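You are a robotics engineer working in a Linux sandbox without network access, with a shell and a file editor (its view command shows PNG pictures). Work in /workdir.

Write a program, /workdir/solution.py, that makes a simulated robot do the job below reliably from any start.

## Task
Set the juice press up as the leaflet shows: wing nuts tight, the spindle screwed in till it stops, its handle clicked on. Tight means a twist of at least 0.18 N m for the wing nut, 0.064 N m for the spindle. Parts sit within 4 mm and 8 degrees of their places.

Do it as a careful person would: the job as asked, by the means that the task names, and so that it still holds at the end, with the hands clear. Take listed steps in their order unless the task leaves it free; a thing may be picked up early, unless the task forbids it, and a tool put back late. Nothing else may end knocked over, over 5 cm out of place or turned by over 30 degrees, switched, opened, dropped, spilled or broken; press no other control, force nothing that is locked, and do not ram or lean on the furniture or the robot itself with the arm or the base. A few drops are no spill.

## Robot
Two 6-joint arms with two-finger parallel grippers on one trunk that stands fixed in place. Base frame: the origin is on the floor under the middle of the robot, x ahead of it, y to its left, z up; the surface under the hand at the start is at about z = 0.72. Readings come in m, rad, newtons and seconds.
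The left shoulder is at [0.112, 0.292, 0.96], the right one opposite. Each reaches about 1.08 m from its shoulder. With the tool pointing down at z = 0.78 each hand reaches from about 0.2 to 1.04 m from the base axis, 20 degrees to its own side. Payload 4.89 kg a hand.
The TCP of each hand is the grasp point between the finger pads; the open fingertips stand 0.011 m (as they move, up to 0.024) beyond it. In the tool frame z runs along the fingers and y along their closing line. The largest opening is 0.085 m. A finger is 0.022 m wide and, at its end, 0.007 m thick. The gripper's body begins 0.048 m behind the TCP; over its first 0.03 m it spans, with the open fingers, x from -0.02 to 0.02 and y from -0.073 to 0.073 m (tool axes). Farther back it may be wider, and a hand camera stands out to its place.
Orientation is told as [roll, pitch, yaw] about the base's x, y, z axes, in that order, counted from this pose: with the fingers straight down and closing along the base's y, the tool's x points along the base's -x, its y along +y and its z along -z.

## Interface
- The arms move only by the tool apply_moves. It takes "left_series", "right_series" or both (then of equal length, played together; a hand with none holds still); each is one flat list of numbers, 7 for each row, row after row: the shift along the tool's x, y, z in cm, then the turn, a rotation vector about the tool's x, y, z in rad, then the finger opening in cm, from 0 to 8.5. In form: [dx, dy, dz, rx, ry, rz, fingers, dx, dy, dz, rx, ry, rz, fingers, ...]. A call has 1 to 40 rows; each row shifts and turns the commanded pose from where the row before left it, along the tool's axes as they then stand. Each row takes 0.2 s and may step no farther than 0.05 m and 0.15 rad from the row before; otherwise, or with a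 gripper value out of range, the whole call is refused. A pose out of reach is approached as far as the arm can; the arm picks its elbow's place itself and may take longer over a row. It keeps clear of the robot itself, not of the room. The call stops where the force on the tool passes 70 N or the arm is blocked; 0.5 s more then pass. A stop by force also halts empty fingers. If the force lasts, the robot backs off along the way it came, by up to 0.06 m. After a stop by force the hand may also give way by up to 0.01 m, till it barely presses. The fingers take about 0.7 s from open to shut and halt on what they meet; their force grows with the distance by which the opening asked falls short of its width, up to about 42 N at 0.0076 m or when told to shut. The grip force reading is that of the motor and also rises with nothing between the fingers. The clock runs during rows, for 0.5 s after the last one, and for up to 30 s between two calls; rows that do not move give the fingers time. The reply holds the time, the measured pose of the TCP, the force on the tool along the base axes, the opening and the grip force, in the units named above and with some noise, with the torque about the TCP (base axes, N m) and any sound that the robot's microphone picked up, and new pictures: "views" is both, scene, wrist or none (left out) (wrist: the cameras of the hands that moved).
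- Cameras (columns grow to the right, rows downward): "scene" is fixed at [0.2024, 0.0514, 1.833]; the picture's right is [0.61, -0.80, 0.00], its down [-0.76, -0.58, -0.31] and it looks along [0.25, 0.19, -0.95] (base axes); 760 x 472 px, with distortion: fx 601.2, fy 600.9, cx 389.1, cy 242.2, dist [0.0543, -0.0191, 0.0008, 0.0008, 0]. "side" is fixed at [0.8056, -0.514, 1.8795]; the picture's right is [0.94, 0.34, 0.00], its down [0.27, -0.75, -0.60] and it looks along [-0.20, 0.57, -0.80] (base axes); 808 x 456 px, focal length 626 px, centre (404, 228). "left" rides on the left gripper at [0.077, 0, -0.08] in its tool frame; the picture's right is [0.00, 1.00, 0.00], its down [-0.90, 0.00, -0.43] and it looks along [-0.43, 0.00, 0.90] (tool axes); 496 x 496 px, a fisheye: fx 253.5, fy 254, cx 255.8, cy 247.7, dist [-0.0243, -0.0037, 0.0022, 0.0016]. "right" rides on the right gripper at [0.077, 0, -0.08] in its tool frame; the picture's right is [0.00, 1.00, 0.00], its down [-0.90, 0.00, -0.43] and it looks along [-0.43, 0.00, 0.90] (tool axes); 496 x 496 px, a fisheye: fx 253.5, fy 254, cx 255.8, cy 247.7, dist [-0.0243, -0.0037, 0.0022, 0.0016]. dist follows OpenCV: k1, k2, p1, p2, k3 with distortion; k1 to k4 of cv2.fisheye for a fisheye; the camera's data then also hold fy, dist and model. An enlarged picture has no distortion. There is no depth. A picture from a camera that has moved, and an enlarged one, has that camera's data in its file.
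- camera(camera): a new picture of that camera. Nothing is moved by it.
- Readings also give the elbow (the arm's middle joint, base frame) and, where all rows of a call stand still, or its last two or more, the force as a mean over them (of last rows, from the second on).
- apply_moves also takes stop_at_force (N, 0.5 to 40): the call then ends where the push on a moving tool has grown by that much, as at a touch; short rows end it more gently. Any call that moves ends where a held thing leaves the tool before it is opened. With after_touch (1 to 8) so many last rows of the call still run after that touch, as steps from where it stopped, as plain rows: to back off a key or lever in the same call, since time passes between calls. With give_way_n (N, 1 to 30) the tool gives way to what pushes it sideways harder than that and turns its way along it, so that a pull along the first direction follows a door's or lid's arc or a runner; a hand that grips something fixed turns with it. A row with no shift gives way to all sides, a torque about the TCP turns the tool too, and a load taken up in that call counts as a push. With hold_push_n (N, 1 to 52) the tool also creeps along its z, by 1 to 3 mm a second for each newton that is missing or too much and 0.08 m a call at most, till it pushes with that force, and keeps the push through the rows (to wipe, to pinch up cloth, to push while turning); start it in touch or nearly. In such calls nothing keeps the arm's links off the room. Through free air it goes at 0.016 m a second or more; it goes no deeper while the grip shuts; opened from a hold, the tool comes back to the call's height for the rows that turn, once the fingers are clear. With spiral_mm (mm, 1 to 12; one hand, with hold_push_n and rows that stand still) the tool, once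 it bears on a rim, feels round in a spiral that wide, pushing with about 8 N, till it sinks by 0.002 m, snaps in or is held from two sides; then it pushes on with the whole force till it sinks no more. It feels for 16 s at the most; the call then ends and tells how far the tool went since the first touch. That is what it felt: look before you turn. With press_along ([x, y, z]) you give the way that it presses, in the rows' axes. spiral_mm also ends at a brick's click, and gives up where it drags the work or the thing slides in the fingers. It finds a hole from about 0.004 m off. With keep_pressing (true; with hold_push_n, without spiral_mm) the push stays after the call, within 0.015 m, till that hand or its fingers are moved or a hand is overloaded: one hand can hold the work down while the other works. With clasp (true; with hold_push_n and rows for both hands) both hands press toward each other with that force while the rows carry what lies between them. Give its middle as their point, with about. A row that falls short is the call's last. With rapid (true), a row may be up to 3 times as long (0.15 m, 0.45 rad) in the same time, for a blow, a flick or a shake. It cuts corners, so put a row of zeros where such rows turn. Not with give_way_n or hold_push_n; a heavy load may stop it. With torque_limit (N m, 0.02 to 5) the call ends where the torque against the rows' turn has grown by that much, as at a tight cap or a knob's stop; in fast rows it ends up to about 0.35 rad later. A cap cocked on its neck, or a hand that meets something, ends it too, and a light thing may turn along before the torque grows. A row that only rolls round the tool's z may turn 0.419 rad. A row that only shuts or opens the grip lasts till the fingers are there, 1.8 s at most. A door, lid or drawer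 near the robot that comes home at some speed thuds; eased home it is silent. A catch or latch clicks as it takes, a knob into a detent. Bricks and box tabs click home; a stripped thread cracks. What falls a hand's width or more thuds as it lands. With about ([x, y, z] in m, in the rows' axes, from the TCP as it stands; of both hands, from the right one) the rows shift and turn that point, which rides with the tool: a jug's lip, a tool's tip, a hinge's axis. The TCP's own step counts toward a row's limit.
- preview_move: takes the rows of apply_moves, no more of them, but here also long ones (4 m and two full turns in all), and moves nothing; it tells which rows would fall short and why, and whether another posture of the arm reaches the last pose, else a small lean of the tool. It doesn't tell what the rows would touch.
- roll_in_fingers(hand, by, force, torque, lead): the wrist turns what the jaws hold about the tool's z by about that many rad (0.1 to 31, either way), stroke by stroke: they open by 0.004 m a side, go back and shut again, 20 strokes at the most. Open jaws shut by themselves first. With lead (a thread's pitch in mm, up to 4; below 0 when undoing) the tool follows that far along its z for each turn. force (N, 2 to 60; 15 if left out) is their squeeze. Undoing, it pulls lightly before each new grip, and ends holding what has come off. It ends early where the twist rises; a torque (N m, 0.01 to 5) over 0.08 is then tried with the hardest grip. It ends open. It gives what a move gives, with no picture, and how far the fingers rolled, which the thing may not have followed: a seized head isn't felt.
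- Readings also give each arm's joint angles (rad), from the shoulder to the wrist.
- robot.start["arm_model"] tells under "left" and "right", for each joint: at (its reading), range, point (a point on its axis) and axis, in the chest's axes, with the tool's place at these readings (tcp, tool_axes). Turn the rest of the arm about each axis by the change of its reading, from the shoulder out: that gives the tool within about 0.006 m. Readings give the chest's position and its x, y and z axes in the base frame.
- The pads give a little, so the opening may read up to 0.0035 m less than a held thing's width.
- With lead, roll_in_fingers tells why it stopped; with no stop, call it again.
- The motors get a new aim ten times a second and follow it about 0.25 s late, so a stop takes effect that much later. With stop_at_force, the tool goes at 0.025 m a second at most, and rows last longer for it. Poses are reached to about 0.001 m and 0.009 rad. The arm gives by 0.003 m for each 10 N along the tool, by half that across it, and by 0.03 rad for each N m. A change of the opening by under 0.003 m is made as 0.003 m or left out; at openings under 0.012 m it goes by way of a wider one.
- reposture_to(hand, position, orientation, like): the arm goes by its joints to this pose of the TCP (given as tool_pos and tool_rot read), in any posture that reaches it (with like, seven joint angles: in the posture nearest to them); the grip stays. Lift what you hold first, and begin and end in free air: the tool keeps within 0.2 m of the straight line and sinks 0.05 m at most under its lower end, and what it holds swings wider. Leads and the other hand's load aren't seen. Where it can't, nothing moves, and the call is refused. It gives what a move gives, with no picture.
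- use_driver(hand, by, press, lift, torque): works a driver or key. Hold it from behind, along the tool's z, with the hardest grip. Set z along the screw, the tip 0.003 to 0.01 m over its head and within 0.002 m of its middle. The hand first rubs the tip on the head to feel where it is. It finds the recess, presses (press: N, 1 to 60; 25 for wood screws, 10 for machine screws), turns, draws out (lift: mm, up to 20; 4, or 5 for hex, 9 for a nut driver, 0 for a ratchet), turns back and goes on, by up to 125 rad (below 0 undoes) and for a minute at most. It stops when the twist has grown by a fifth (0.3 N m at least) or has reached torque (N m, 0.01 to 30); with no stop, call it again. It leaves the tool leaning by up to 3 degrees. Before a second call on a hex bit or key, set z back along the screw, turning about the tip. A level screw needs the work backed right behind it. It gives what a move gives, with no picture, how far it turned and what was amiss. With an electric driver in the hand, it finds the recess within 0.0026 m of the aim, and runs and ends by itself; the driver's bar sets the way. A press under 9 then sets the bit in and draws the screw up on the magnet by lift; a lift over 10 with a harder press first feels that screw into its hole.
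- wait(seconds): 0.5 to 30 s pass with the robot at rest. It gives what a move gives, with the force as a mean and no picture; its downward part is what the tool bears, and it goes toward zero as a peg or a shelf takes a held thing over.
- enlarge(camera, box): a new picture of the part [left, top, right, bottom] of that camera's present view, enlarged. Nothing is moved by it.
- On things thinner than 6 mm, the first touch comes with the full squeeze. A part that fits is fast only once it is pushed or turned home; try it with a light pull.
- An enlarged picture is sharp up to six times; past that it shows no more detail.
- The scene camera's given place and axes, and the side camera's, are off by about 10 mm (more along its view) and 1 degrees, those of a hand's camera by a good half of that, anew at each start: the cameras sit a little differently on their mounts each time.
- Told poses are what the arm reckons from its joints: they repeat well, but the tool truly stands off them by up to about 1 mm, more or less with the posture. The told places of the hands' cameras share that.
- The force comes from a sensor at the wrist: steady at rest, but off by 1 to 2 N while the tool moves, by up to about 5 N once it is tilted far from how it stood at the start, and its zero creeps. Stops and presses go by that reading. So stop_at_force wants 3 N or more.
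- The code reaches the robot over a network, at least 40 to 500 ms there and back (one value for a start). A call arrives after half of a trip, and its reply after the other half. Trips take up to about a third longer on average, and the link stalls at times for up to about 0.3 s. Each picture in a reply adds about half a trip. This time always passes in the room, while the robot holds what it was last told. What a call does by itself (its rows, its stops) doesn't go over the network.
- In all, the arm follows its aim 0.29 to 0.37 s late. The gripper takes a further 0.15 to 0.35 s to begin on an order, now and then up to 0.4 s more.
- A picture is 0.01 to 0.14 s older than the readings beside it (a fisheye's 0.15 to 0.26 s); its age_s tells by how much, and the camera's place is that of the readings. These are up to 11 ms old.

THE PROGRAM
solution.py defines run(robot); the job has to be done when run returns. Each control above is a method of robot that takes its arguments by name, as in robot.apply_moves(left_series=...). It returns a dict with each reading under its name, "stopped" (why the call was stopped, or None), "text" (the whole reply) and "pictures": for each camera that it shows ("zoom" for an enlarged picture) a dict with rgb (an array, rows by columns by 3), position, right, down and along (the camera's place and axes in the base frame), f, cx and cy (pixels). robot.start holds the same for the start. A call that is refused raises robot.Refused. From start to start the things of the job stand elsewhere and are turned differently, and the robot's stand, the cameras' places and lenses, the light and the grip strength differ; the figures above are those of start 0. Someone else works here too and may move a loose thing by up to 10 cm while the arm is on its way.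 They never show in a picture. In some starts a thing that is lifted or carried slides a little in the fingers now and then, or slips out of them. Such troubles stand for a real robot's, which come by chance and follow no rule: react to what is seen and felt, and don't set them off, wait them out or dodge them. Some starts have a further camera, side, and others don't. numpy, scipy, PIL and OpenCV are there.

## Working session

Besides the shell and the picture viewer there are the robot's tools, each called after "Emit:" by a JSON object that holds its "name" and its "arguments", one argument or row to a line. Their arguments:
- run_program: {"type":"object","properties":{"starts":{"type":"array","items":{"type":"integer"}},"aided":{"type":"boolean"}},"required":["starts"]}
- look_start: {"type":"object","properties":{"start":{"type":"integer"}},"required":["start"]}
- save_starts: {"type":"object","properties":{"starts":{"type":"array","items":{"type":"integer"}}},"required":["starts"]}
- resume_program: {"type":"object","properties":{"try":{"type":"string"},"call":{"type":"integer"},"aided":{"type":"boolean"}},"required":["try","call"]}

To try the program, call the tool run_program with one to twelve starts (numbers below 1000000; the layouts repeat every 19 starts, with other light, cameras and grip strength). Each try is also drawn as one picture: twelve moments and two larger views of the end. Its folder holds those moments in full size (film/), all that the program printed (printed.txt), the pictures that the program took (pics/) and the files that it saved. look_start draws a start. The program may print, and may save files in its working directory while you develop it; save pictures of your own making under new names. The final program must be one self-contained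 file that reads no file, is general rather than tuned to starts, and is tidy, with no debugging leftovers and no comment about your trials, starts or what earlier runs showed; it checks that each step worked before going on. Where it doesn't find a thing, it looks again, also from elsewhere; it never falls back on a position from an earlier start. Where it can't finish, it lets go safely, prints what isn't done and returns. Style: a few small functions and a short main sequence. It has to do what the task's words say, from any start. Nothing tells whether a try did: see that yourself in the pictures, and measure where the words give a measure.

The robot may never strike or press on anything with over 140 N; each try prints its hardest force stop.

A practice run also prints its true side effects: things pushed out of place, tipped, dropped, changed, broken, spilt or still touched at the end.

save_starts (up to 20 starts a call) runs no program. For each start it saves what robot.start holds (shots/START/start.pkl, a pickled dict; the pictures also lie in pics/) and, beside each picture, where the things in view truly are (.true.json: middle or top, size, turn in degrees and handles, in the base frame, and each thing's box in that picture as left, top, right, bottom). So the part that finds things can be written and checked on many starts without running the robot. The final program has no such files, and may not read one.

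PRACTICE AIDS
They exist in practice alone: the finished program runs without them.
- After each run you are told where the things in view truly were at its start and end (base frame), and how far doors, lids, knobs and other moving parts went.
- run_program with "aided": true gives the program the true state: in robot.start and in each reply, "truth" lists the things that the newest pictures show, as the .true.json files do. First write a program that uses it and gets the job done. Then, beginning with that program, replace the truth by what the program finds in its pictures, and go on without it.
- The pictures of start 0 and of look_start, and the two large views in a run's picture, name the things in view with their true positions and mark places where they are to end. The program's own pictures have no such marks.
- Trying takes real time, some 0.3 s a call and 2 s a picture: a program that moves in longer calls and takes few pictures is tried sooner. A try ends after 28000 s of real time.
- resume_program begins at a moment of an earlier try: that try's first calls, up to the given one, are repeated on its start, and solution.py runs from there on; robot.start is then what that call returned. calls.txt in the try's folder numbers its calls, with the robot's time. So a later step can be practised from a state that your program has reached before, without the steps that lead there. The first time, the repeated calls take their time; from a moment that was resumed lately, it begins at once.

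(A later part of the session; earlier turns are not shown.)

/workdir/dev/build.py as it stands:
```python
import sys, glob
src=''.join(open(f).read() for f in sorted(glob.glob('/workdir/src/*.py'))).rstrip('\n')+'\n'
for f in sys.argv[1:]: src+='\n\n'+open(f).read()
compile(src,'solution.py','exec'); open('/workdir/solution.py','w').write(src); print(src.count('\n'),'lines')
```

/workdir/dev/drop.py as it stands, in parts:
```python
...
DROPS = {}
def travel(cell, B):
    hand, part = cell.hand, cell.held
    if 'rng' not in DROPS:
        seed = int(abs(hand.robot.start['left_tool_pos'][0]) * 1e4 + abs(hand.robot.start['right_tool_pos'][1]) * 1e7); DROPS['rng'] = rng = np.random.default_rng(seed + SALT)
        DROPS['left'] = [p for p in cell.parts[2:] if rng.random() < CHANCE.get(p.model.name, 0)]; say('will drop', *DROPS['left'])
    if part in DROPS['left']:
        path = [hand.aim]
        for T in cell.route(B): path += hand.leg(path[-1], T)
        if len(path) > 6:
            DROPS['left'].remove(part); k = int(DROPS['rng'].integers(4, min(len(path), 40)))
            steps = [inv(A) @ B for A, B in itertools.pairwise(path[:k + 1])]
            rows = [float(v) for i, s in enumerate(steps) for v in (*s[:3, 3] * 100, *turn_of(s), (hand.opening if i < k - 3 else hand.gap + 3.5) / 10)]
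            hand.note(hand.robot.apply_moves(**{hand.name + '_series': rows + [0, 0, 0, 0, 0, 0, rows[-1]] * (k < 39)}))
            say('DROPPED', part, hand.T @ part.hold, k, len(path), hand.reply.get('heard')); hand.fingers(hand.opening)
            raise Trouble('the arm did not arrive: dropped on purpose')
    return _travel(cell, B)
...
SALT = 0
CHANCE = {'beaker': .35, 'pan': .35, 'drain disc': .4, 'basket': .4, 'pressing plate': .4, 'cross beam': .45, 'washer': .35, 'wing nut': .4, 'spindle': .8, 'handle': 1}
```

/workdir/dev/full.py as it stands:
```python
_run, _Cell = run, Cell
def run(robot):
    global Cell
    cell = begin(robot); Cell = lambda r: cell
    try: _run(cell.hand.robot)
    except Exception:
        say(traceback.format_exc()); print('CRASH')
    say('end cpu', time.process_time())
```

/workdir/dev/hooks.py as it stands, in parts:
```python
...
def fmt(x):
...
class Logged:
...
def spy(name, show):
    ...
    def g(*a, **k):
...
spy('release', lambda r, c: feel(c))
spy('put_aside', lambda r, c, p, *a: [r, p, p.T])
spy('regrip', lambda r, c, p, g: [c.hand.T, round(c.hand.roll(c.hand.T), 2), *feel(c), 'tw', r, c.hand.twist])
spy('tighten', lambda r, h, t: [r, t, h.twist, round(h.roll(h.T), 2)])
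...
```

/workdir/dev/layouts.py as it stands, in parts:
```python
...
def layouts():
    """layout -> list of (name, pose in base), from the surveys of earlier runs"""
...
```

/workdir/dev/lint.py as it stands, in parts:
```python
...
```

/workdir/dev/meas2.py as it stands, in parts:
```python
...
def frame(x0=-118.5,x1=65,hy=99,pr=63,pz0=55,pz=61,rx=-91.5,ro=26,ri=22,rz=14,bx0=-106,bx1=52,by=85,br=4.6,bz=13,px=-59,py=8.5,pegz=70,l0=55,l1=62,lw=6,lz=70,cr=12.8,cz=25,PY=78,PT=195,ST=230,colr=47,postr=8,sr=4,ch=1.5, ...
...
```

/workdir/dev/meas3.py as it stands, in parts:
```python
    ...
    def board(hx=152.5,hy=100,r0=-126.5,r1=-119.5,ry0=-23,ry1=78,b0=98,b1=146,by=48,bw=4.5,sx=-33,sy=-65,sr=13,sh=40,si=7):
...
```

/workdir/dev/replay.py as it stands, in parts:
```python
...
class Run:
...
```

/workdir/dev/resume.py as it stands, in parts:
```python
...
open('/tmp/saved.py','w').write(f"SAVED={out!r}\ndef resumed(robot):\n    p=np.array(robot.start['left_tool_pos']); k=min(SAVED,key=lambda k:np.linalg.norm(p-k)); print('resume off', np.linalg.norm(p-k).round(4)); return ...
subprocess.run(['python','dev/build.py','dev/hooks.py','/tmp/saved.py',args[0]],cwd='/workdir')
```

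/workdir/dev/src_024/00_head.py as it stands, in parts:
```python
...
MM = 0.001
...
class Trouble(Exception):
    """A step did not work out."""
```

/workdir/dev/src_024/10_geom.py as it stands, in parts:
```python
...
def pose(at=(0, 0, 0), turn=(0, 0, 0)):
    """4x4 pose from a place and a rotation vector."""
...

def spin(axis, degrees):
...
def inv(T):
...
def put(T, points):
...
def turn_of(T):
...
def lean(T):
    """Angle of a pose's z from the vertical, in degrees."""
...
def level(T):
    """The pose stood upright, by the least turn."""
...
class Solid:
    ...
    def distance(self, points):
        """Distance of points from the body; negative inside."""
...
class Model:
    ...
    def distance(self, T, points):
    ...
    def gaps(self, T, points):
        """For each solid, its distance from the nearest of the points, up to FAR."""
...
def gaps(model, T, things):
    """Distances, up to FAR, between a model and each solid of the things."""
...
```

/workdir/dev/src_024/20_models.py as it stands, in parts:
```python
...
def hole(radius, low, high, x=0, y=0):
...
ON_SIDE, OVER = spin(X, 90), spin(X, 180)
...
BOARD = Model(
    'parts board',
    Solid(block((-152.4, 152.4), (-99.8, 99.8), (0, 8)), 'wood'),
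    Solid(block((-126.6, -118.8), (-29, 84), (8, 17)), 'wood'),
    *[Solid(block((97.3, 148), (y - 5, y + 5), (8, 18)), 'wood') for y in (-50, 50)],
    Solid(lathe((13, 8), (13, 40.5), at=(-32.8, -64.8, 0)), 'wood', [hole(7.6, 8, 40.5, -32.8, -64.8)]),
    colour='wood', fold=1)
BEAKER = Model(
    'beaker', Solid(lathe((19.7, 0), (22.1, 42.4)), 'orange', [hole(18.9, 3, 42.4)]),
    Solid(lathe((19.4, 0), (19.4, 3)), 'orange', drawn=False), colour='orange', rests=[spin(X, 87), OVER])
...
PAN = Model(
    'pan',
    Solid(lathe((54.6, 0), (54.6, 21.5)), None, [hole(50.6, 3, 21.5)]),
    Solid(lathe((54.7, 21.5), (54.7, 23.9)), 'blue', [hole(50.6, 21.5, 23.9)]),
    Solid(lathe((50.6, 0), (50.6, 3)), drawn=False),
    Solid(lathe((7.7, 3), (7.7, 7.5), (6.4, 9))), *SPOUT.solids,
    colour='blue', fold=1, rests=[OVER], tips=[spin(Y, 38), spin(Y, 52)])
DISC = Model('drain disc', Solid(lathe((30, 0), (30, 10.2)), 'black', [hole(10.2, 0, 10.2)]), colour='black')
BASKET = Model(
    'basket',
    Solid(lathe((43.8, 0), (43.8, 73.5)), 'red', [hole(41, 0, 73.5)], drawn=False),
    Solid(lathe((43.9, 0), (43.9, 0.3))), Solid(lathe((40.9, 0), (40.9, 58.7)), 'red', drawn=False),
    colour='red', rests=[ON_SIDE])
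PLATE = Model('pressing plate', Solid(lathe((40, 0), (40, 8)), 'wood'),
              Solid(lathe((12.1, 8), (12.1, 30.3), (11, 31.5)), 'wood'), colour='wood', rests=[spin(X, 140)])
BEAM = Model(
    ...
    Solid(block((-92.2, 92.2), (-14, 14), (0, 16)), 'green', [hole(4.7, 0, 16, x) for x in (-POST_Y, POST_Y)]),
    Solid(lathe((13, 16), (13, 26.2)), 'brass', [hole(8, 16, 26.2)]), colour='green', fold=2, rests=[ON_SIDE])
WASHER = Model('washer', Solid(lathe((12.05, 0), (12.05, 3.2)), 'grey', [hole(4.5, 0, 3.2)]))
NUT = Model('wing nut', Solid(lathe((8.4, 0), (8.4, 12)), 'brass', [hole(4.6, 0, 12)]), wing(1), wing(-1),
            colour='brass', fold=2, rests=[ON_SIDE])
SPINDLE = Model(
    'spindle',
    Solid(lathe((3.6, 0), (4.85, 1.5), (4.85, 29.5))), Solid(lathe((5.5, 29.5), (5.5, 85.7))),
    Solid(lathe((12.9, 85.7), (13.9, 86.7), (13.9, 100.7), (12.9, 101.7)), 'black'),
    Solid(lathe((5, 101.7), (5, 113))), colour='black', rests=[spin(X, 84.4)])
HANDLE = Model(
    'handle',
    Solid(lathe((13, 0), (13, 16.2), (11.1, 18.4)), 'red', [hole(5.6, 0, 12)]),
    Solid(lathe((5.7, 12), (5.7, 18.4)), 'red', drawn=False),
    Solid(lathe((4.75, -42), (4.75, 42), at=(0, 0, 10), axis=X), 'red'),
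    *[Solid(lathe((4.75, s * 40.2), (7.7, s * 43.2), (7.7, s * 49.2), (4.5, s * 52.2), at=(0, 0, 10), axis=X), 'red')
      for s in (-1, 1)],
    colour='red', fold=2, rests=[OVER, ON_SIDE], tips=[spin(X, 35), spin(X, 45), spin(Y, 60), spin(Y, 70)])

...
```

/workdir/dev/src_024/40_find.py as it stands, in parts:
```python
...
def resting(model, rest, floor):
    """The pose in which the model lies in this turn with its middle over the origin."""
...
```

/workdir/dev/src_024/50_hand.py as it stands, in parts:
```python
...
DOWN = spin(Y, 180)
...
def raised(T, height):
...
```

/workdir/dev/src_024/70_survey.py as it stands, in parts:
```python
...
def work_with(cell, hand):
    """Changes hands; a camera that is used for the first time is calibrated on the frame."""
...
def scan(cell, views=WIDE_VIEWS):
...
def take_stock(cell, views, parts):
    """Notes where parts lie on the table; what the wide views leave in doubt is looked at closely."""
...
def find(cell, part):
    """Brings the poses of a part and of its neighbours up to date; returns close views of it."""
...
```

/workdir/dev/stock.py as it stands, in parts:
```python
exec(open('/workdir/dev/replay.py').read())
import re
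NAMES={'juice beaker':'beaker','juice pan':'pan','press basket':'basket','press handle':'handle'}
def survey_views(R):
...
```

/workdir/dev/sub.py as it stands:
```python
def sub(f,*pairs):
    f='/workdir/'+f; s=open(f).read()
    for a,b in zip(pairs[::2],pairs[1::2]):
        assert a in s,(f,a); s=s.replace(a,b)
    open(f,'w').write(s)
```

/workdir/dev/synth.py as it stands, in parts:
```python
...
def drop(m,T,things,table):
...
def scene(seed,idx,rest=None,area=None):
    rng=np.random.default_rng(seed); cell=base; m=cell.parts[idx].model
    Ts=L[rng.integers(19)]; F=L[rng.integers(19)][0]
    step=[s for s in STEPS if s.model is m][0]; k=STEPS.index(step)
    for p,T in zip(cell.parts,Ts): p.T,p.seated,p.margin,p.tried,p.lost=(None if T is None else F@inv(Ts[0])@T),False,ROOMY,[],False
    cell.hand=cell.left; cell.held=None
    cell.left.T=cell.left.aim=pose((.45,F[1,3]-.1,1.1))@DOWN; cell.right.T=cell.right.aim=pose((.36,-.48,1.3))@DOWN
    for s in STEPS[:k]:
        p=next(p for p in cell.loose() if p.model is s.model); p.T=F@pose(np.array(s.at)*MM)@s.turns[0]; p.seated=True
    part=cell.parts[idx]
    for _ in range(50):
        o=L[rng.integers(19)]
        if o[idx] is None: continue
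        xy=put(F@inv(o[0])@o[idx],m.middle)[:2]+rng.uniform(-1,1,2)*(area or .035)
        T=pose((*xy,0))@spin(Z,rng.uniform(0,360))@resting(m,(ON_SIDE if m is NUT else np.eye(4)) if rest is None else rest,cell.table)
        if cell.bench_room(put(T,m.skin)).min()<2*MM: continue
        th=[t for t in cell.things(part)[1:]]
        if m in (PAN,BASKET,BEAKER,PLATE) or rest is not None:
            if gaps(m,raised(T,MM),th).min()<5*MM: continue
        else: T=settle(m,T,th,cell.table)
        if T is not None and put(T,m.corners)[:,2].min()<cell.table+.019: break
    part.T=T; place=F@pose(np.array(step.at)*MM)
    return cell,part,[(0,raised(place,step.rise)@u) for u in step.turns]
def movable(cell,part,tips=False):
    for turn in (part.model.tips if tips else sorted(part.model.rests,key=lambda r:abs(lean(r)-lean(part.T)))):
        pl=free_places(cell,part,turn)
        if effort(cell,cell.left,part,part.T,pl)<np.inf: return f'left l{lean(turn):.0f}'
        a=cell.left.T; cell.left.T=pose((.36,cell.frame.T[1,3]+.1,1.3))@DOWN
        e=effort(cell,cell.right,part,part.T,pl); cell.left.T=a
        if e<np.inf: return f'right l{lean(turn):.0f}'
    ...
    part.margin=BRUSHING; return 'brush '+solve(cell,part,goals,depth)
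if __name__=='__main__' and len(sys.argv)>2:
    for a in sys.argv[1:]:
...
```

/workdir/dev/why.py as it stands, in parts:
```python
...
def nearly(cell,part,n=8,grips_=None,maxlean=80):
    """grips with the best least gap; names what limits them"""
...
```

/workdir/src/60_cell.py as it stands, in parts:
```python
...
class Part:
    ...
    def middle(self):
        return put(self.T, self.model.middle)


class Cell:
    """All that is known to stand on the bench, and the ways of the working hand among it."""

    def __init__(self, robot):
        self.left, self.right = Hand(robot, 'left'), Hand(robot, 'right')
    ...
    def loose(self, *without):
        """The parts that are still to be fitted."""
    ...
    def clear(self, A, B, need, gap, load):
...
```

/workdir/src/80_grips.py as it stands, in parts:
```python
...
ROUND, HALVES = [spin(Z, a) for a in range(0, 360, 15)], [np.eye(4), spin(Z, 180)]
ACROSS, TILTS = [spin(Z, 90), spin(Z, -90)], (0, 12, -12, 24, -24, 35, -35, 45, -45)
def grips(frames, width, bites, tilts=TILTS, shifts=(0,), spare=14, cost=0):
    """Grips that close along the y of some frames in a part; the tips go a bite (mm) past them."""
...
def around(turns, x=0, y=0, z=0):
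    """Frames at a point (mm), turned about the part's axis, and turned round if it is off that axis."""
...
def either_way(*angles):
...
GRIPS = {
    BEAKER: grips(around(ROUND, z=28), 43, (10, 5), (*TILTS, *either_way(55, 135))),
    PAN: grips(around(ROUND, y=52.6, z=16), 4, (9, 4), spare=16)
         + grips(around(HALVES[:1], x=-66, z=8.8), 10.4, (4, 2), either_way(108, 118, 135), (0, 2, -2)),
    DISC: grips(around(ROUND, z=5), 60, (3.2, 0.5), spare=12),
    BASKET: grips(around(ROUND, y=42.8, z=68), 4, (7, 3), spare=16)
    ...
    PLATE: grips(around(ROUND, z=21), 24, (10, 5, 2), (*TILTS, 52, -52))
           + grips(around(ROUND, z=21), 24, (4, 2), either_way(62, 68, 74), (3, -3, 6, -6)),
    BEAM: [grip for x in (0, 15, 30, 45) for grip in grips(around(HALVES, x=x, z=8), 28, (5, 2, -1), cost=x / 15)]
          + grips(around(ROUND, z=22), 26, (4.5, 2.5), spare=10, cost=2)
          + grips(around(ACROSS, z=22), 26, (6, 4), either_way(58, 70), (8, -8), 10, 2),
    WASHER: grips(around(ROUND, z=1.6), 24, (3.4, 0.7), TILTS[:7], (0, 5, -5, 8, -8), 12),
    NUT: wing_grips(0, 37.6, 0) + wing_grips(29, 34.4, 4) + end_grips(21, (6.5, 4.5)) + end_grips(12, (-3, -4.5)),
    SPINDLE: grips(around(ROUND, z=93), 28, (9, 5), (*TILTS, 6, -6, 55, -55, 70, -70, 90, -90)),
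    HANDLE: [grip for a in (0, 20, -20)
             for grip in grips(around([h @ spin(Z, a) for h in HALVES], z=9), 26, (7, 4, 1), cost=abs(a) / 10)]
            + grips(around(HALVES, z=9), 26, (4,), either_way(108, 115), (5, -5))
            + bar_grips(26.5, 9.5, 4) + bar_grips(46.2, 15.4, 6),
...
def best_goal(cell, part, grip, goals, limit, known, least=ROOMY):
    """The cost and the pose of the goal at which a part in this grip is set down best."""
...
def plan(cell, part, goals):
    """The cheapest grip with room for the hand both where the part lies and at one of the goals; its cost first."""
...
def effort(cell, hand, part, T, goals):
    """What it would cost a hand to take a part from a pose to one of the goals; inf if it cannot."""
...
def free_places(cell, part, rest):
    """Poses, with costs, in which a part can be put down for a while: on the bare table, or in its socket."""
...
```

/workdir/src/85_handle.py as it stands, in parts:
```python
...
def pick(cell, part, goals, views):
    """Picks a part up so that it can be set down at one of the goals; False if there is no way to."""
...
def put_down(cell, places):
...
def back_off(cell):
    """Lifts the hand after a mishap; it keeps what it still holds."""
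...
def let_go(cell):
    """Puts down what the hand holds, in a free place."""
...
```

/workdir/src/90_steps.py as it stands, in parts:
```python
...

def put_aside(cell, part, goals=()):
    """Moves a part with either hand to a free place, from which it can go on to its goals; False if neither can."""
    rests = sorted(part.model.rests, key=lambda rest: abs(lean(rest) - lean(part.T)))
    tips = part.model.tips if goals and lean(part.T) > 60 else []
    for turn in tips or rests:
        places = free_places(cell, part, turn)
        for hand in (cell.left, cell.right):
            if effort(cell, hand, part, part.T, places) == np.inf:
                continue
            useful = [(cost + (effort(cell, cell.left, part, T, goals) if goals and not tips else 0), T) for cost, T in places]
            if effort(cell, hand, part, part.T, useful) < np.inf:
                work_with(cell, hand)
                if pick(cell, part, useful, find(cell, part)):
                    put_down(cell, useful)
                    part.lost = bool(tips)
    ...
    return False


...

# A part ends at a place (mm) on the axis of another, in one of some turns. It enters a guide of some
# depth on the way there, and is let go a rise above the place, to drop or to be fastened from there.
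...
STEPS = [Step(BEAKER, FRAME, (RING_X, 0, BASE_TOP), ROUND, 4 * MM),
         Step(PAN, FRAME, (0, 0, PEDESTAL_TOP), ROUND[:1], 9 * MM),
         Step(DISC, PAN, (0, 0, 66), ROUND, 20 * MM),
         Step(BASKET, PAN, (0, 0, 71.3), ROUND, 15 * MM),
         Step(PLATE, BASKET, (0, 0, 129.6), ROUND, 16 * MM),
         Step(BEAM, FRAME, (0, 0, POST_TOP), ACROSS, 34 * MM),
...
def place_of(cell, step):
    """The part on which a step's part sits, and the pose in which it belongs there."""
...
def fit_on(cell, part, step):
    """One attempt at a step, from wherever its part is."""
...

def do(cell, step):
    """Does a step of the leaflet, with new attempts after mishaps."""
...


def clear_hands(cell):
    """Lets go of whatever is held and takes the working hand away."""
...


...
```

```bash
cd /workdir && export OMP_NUM_THREADS=1 OPENBLAS_NUM_THREADS=1 && cat > /tmp/e.py <<'E'
exec(open('/workdir/dev/sub.py').read())
sub('dev/synth.py', """        if m in (PAN,BASKET,BEAKER,PLATE) or rest is not None:
""", """        if rest is not None:
            low=put(T,m.corners); low=low[low[:,2]<cell.table+2*MM]+4*MM*Z
            if (BOARD.solids[0].distance(put(inv(cell.board.T),low))<0).all(): T=raised(T,8*MM)
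            if gaps(m,raised(T,3*MM),th).min()<2*MM: continue
        elif m in (PAN,BASKET,BEAKER,PLATE):
""", "range(50)", "range(400)")
E
python /tmp/e.py; timeout 570 python dev/synth.py 8,0,16,1 9,0,10,1  6,0,8,1 2,0,8,1 2>&1 | cut -c1-200; cat > /tmp/b.py <<'E'
import sys; A=sys.argv[1:]; sys.argv=sys.argv[:1]
exec(open('/workdir/dev/synth.py').read())
for a in A:
    idx,seed,r=map(int,a.split(','))
    cell,part,goals=scene(seed,idx,base.parts[idx].model.rests[r],.08); R.F=cell.frame.T; print(part.model.name,seed,R.fmt(part.T))
    print(*nearly(cell,part,4),sep='\n')
E
```

```text
spindle [1] 8 <-28.5,-220.5,13.5 l84.4 y-47> [0.78 0.21] handle away, brush NO
== spindle [1] {'direct': 13, 'right l84': 1, 'left l84': 1, 'handle away, brush NO': 1} 12
handle [1] 0 <-331.3,-278.5,18.4 l180.0 y-67> [0.68 0.31] brush NO
handle [1] 2 <6.4,-264.0,26.4 l180.0 y20> [0.72 0.26] brush NO
handle [1] 3 <-174.0,-39.1,18.4 l180.0 y34> [0.63 0.31] brush NO
handle [1] 4 <-277.5,-152.8,18.4 l180.0 y63> [0.62 0.21] brush NO
handle [1] 5 <-271.0,-312.1,18.4 l180.0 y16> [0.78 0.26] brush NO
handle [1] 6 <-278.8,-221.2,18.4 l180.0 y-5> [0.87 0.21] brush NO
handle [1] 7 <58.9,-218.2,26.4 l180.0 y108> [0.68 0.21] brush NO
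handle [1] 8 <-294.3,-268.7,18.4 l180.0 y134> [0.78 0.21] brush NO
== handle [1] {'brush NO': 8, 'left l60': 1, 'right l60': 1} 3
beaker [1] 1 <-308.4,327.2,19.9 l87.0 y112> [0.63 0.26] brush NO
== beaker [1] {'left l87': 4, 'brush NO': 1, 'direct': 2, 'basket away, direct': 1} 6
cross beam [1] 4 <-27.5,-213.4,22.0 l90.0 y175> [0.62 0.21] wing nut away, brush NO
cross beam [1] 7 <-207.7,-279.0,14.0 l90.0 y100> [0.68 0.21] washer away, washer away, brush NO
== cross beam [1] {'direct': 5, 'wing nut away, brush NO': 1, 'right l90': 1, 'washer away, washer away, brush NO': 1} 17
```

```bash
cd /workdir && export OMP_NUM_THREADS=1 OPENBLAS_NUM_THREADS=1 && cat > /tmp/b.py <<'E'
import sys; A=sys.argv[1:]; sys.argv=sys.argv[:1]
exec(open('/workdir/dev/synth.py').read())
for a in A:
    idx,seed,r,*lo=map(int,a.split(','))
    cell,part,goals=scene(seed,idx,base.parts[idx].model.rests[r],.08); R.F=cell.frame.T; print(part.model.name,seed,R.fmt(part.T))
    G=[g for g in GRIPS[part.model] if not lo or lo[0]<=lean(g.T@DOWN)<=lo[1]]
    print(*nearly(cell,part,4,G),sep='\n')
E
python /tmp/b.py 9,3,1,100,125 9,4,1,100,125 9,6,1,100,125 5,0,1 5,1,1 3,1,1 3,2,1 8,8,1
```

```text
handle 3 <-174.0,-39.1,18.4 l180.0 y34>
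w26 c0.4 lean72/108 arm-frame:-49.4 arm-beam:-49.3 frame>h7@0:-37.6
w26 c0.4 lean65/115 arm-frame:-51.1 arm-beam:-46.2 arm-nut:-44.1
w26 c0.4 lean65/115 arm-beam:-52.7 arm-frame:-52.0 arm-nut:-45.4
w26 c0.4 lean72/108 arm-beam:-57.4 arm-frame:-50.5 arm-washer:-43.0
handle 4 <-277.5,-152.8,18.4 l180.0 y63>
w26 c0.4 lean65/115 bench#0@0:2.3 self:6.5 bench#0@4:6.7
w26 c0.4 lean65/115 bench#0@0:-6.8 bench#0@4:-2.3 self:6.5
w26 c0.4 lean65/115 bench#0@0:-24.2 self:6.5 beaker#0@0:15.0
w26 c0.4 lean65/115 bench#0@0:-24.5 self:6.5 beaker#0@0:15.0
handle 6 <-278.8,-221.2,18.4 l180.0 y-5>
w26 c0.4 lean65/115 arm-bench:-18.8 bench#0@0:2.3 self:6.5
w26 c0.4 lean65/115 arm-bench:-22.8 bench#0@0:-6.8 self:6.5
w26 c0.4 lean72/108 arm-bench:-23.1 bench#0@0:-18.6 bench>h9@0:-7.0
w26 c0.4 lean72/108 arm-bench:-23.1 bench#0@0:-22.6 bench>h8@0:-5.4
pressing plate 0 <-202.9,226.0,31.9 l140.0 y-67>
w24 c0.8 lean73/68 arm-bench:-43.0 bench#0@0:-23.6 self:-0.7
w24 c1.0 lean73/68 arm-bench:-43.9 bench#0@0:-24.2 self:-3.5
w24 c0.2 lean73/68 arm-bench:-44.5 bench#0@0:-24.2 self:-1.5
w24 c0.5 lean73/68 arm-bench:-45.5 bench#0@0:-24.8 self:-4.2
pressing plate 1 <-156.1,216.8,31.9 l140.0 y147>
w24 c0.5 lean77/74 arm-bench:-88.9 bench#0@0:-24.8 self:-4.3
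w24 c0.5 lean77/74 arm-bench:-88.9 bench#0@0:-14.7 self:-4.3
w24 c1.0 lean77/74 arm-bench:-89.4 bench#0@0:-24.8 self:-4.0
w24 c1.0 lean77/74 arm-bench:-89.4 bench#0@0:-14.3 self:-4.0
pan 1 <-28.0,250.0,23.9 l180.0 y112>
w10.4 c0.2 lean45/135 arm-frame:-24.7 frame>h7@0:-7.4 frame#18@0:-7.1
w10.4 c0.2 lean45/135 arm-frame:-24.7 frame>h7@0:-7.4 frame#18@0:-7.1
w10.4 c0.7 lean45/135 arm-frame:-24.8 frame#18@0:-7.6 frame>h7@0:-7.4
w10.4 c0.7 lean45/135 arm-frame:-24.8 frame>h8@0:-7.9 frame#18@0:-7.6
pan 2 <91.2,215.5,23.9 l180.0 y54>
w10.4 c0.7 lean45/135 frame>h7@0:-30.6 frame#1@0:-10.3 self:4.5
w10.4 c0.7 lean45/135 frame>h7@0:-30.6 frame#18@0:-7.4 self:4.5
w10.4 c0.5 lean45/135 frame>h7@0:-30.6 frame#1@0:-10.3 self:2.6
w10.4 c0.5 lean45/135 frame>h7@0:-30.6 frame#18@0:-6.7 self:2.6
spindle 8 <-28.5,-220.5,13.5 l84.4 y-47>
w28 c0.5 lean30/90 board#0@0:-1.3 board#0@4:-0.2 board>h1@4:2.3
w28 c0.5 lean30/90 board#0@0:-1.3 board#0@4:-0.2 board>h0@4:2.3
w28 c0.5 lean33/70 board#0@0:-2.4 board#0@4:-1.3 board>h1@4:1.4
w28 c0.5 lean33/70 board#0@0:-2.4 board#0@4:-1.3 board>h0@4:1.4
```

```bash
cd /workdir && export OMP_NUM_THREADS=1 OPENBLAS_NUM_THREADS=1 && cat > /tmp/e.py <<'E'
exec(open('/workdir/dev/sub.py').read())
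sub('src/20_models.py', "tips=[spin(Y, 38), spin(Y, 52)])", "tips=[spin(Y, 45), spin(Y, 65)])",
"colour='wood', rests=[spin(X, 140)])", "colour='wood',\n              rests=[spin(X, 140)], tips=[spin(X, 50)])",
"'brass', [hole(8, 16, 26.2)]), colour='green', fold=2, rests=[ON_SIDE])", "'brass', [hole(8, 16, 26.2)]),\n    colour='green', fold=2, rests=[ON_SIDE], tips=[spin(X, 45)])",
"tips=[spin(X, 35), spin(X, 45), spin(Y, 60), spin(Y, 70)])", "tips=[spin(X, 40), spin(Y, 62), spin(Y, 76)])")
sub('src/80_grips.py', "either_way(108, 118, 135), (0, 2, -2)),", "either_way(118, 135, 150, 170), (0, 2, -2)),",
"           + grips(around(ROUND, z=21), 24, (4, 2), either_way(62, 68, 74), (3, -3, 6, -6)),",
"           + grips([frame @ spin(X, -90) @ half for frame in around(ROUND, y=34, z=4)[::2] for half in HALVES], 8, (8, 4), (0,)),",
"either_way(58, 70), (8, -8), 10, 2),", """either_way(58, 70), (8, -8), 10, 2)
          + grips([frame @ spin(X, 90) @ half for frame in around(HALVES, x=27, y=9, z=8) for half in HALVES], 16, (6, 3), cost=2),""",
"(*TILTS, 6, -6, 55, -55, 70, -70, 90, -90)),", """(*TILTS, *either_way(6, 55, 70, 90)))
             + grips(around(ROUND, z=66), 11, (5, 2), either_way(60, 72, 90), cost=2),""",
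"26, (4,), either_way(108, 115), (5, -5))", "26, (4, 2), either_way(118, 128, 138, 150, 170), (0, 4, -4))")
s=open('src/90_steps.py').read()
a=s.index('def put_aside'); b=s.index('# A part ends at')
s=s[:a]+'''def shift(cell, part, places, goals=()):
    """Moves a part with either hand to one of some places, from which it can go on to its goals; False if neither can."""
    for hand in (cell.left, cell.right):
        if effort(cell, hand, part, part.T, places) == np.inf:
            continue
        useful = [(cost + (effort(cell, cell.left, part, T, goals) if goals else 0), T) for cost, T in places]
        if effort(cell, hand, part, part.T, useful) < np.inf:
            work_with(cell, hand)
            if pick(cell, part, useful, find(cell, part)):
                put_down(cell, useful)
                return True
    return False


def put_aside(cell, part, goals=()):
    """Moves a part to a free place, or tips it upright there if it has fallen over; False if neither can be done."""
    for tip in part.model.tips if goals and lean(part.T) > 60 else ():
        goals = free_places(cell, part, tip)
        if shift(cell, part, goals):
            part.lost = True
            return True
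    rests = sorted(part.model.rests, key=lambda rest: abs(lean(rest) - lean(part.T)))
    return any(shift(cell, part, free_places(cell, part, rest), goals) for rest in rests)


def make_way(cell, part, goals):
    """Moves a part, or else what hems it in, so that it can be taken to its goals; else lets the hand brush past."""
    others = [p for p in cell.loose(part) if p.T is not None and (p.model is not SPINDLE or lean(p.T) > 45)]
    near = sorted((min(gaps(p.model, p.T, [(part.model, raised(part.T, 5 * MM))]))
                   + np.linalg.norm(p.middle - part.middle) - p.model.radius, i) for i, p in enumerate(others))
    if not (put_aside(cell, part, goals) or any(put_aside(cell, others[i]) for gap, i in near if gap < 0.12)):
        if part.margin == BRUSHING:
            raise Trouble(f'the {part.model.name} cannot be reached')
        part.margin = BRUSHING


'''+s[b:]
open('src/90_steps.py','w').write(s)
E
python /tmp/e.py; cat > /tmp/e.py <<'E'
s=open('/workdir/dev/synth.py').read()
a=s.index('def movable'); b=s.index("if __name__")
s=s[:a]+'''LOG=[]
def _work(cell,hand):
    F=cell.frame.T; cell.hand=hand
    for h in (cell.left,cell.right):
        h.T=h.aim=(pose((.45,F[1,3]-.1,1.1)) if h is hand else pose((.36,F[1,3]+.1 if h is cell.left else -.48,1.3)))@DOWN
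def _pick(cell,part,goals,views):
    grip=plan(cell,part,goals)[1]
    if not grip: return False
    cell.held=part; part.hold=inv(grip.T); part.grip=grip; return True
def _put(cell,places):
    part=cell.held; goal=best_goal(cell,part,part.grip,places,np.inf,{})[1]
    LOG.append(f'{cell.hand.name[0]}:{part.model.name.split()[-1]}>{lean(goal):.0f}(w{part.grip.width} {lean(part.T@part.grip.T@DOWN):.0f}/{lean(goal@part.grip.T@DOWN):.0f})'); part.T=goal; cell.held=None
def _find(cell,part):
    if part.lost: part.T=pose((*part.middle[:2],0))@resting(part.model,pose(turn=turn_of(level(part.T))),cell.table); part.lost=False
g.update(work_with=_work,pick=_pick,put_down=_put,find=_find)
def solve(cell,part,goals):
    LOG.clear()
    try:
        for _ in range(5):
            _work(cell,cell.left); _find(cell,part)
            if grip:=plan(cell,part,goals)[1]: return ' '.join(LOG+['brush']*(part.margin<0)+[f'direct(w{grip.width})'])
            make_way(cell,part,goals)
    except Trouble: pass
    return ' '.join(LOG+['NO'])
'''+s[b:].replace("C[w]+=1","C[re.sub(r' \\d+/\\d+','',w)]+=1")
open('/workdir/dev/synth.py','w').write('import re\n'+s)
E
python /tmp/e.py;  timeout 570 python dev/synth.py 9,0,10,1 5,0,8,1 8,8,9,1 2,4,8,1 3,0,4,1 2>&1 | cut -c1-350
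```

```text
== handle [1] {'r:handle>62(w26) direct(w26)': 1, 'l:handle>62(w26) direct(w26)': 8, 'l:handle>76(w26) direct(w26)': 1} 11
pressing plate [1] 0 <-202.9,226.0,31.9 l140.0 y-67> [0.68 0.31] NO
pressing plate [1] 1 <-156.1,216.8,31.9 l140.0 y147> [0.63 0.26] NO
pressing plate [1] 2 <124.1,216.6,31.9 l140.0 y-144> [0.72 0.26] NO
pressing plate [1] 4 <58.6,237.5,31.9 l140.0 y-141> [0.62 0.21] NO
pressing plate [1] 7 <50.1,253.5,31.9 l140.0 y108> [0.68 0.21] NO
== pressing plate [1] {'NO': 5, 'l:plate>50(w8) direct(w24)': 3} 23
== spindle [1] {'direct(w11)': 1} 1
== cross beam [1] {'l:beam>45(w16) direct(w28)': 3, 'direct(w26)': 1} 8
== pan [1] {'l:pan>180(w10.4) l:pan>45(w10.4) direct(w4)': 1, 'l:pan>180(w10.4) l:pan>65(w10.4) direct(w4)': 3} 36
```

```bash
cd /workdir && export OMP_NUM_THREADS=1 OPENBLAS_NUM_THREADS=1 && cat > /tmp/e.py <<'E'
exec(open('/workdir/dev/sub.py').read())
sub('src/80_grips.py', " for half in HALVES], 8, (8, 4), (0,)),", """ for half in HALVES], 8, (8, 4), (0,))
           + grips(around(ROUND, z=4), 80, (8,), either_way(105, 120, 140, 160), spare=5, cost=2),""")
E
python /tmp/e.py;  timeout 570 python dev/synth.py 5,0,8,1 6,0,10,1 4,0,8,1 8,16,36,1 2>&1 | cut -c1-450
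```

```text
== pressing plate [1] {'l:plate>50(w80) direct(w24)': 1, 'l:plate>140(w80) l:plate>50(w8) direct(w24)': 4, 'l:plate>50(w8) direct(w24)': 3} 124
beaker [1] 1 <-308.4,327.2,19.9 l87.0 y112> [0.63 0.26] NO
== beaker [1] {'l:beaker>87(w43) direct(w43)': 4, 'NO': 1, 'direct(w43)': 4, 'l:basket>0(w4) direct(w43)': 1} 126
basket [1] 4 <-152.5,7.0,44.0 l90.0 y-141> [0.62 0.21] NO
basket [1] 6 <-174.2,294.8,44.0 l90.0 y119> [0.87 0.21] l:plate>0(w24 0/0) NO
== basket [1] {'direct(w5)': 6, 'NO': 1, 'l:plate>0(w24) NO': 1} 17
== spindle [1] {'direct(w28)': 17, 'direct(w11)': 3} 15
```

```bash
cd /workdir && export OMP_NUM_THREADS=1 OPENBLAS_NUM_THREADS=1 && cat > /tmp/e.py <<'E'
exec(open('/workdir/dev/sub.py').read())
s=open('src/90_steps.py').read()
a=s.index('def do(cell'); b=s.index('def clear_hands')
s=s[:a]+'''def shut_in(cell, part):
    """Whether the press, once built up as far as a part's step, would leave no way to take that part."""
    poses, places = [p.T for p in cell.parts], free_places(cell, part, part.model.rests[-1])
    for step in itertools.takewhile(lambda step: step.model is not part.model, STEPS):
        next(p for p in cell.parts if p.model is step.model).T = place_of(cell, step)[1] @ step.turns[0]
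    cost = effort(cell, cell.left, part, part.T, places)
    for p, T in zip(cell.parts, poses):
        p.T = T
    return cost == np.inf


def look_ahead(cell):
    """Takes out early the small parts that would be shut in behind the press."""
    for part in cell.loose():
        if part.model in (NUT, HANDLE) and part.T is not None:
            x, y, _ = put(inv(cell.frame.T), part.middle)
            if x > 0.03 and abs(y) < 0.16 and shut_in(cell, part):
                put_aside(cell, part)


def recover(cell, part, attempt):
    """Gets ready for a new attempt after a mishap."""
    back_off(cell)
    if attempt % 2 == 0 or cell.held is not part:
        let_go(cell)
    if not cell.held:
        for other in cell.loose(part):
            if other.lost:
                find(cell, other)
        if attempt % 4 == 0:
            take_stock(cell, scan(cell), [cell.board, *cell.loose(part)])


def do(cell, step):
    """Does a step of the leaflet, with new attempts after mishaps."""
    part = min((p for p in cell.loose() if p.model is step.model), key=lambda p: p.T is None)
    for attempt in range(12):
        try:
            if attempt:
                recover(cell, part, attempt)
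            if step is STEPS[0] and not cell.held:
                look_ahead(cell)
            return fit_on(cell, part, step)
        except (Trouble, cell.hand.robot.Refused) as trouble:
            print(f'{part.model.name}, attempt {attempt + 1}: {trouble}')
    raise Trouble(f'the {part.model.name} could not be fitted')


'''+s[b:]
s=s.replace("free_places(cell, part, part.model.rests[-1])","free_places(cell, part, rests_of(part)[0])")
s=s.replace('''    rests = sorted(part.model.rests, key=lambda rest: abs(lean(rest) - lean(part.T)))
    return any(shift(cell, part, free_places(cell, part, rest), goals) for rest in rests)
''','''    return any(shift(cell, part, free_places(cell, part, rest), goals) for rest in part.rests)
''').replace("rests_of(part)[0]","part.rests[0]")
open('src/90_steps.py','w').write(s)
sub('src/60_cell.py','''        return put(self.T, self.model.middle)
''','''        return put(self.T, self.model.middle)

    @property
    def rests(self):
        """The turns in which it may lie, the nearest to its present one first."""
        return sorted(self.model.rests, key=lambda rest: abs(lean(rest) - lean(self.T)))
''')
sub('dev/drop.py',"k = int(DROPS['rng'].integers(4, min(len(path), 40)))","k = int(DROPS['rng'].integers(min(7, len(path) - 1), min(len(path), 17)))",
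"CHANCE = {'beaker': .35, 'pan': .35, 'drain disc': .4, 'basket': .4, 'pressing plate': .4, 'cross beam': .45, 'washer': .35, 'wing nut': .4, 'spindle': .8, 'handle': 1}",
"CHANCE = {'beaker': .35, 'pan': .15, 'drain disc': .2, 'basket': .2, 'pressing plate': .35, 'cross beam': .2, 'washer': .25, 'wing nut': .15, 'spindle': .9, 'handle': 1}")
sub('dev/hooks.py',"spy('put_aside', lambda r, c, p, *a: [r, p, p.T])","spy('put_aside', lambda r, c, p, *a: [r, p, p.T])\nspy('shut_in', lambda r, c, p: [r, p, p.T])")
E
python /tmp/e.py; cat > /tmp/a.py <<'E'
exec(open('/workdir/dev/layouts.py').read())
L=layouts(); R=Run('024_start50'); cell=R.cell(60)
def pa(cell,part): print('   would move',part.model.name)
g['put_aside']=pa
_s=g['shut_in']
def si(c,p):
    t=time.time(); r=_s(c,p); print('  ',p.model.name,R.fmt(p.T),r,round(time.time()-t)); return r
g['shut_in']=si
for l,Ts in sorted(L.items()):
    for p,T in zip(cell.parts,Ts): p.T,p.seated=T,False
    R.F=Ts[0]; print(l,end=' '); look_ahead(cell)
E
python /tmp/a.py
```

```text
0    handle <103.1,2.1,-0.1 l0.0 y69> False 1
   wing nut <96.6,-105.6,8.6 l89.2 y124> False 1
1    handle <114.0,-84.2,-0.0 l0.0 y68> False 1
2 3    wing nut <133.0,-49.9,8.5 l92.5 y-93> False 1
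4    handle <80.1,-64.7,5.7 l8.8 y165> False 1
5    wing nut <59.0,-130.4,9.1 l91.3 y-149> False 2
6 7 8 9 10 11    handle <90.0,11.9,4.6 l7.8 y40> False 1
12 13    wing nut <112.6,-36.1,8.7 l92.5 y-144> False 1
14 15    wing nut <103.6,-71.2,8.4 l90.2 y137> False 1
16    handle <117.1,-46.9,0.0 l0.0 y72> False 1
17 18 
```

```bash
cd /workdir && export OMP_NUM_THREADS=1 OPENBLAS_NUM_THREADS=1 && python dev/build.py dev/hooks.py dev/full.py dev/drop.py && python dev/lint.py | grep "undefined"
```

```text
1848 lines
```

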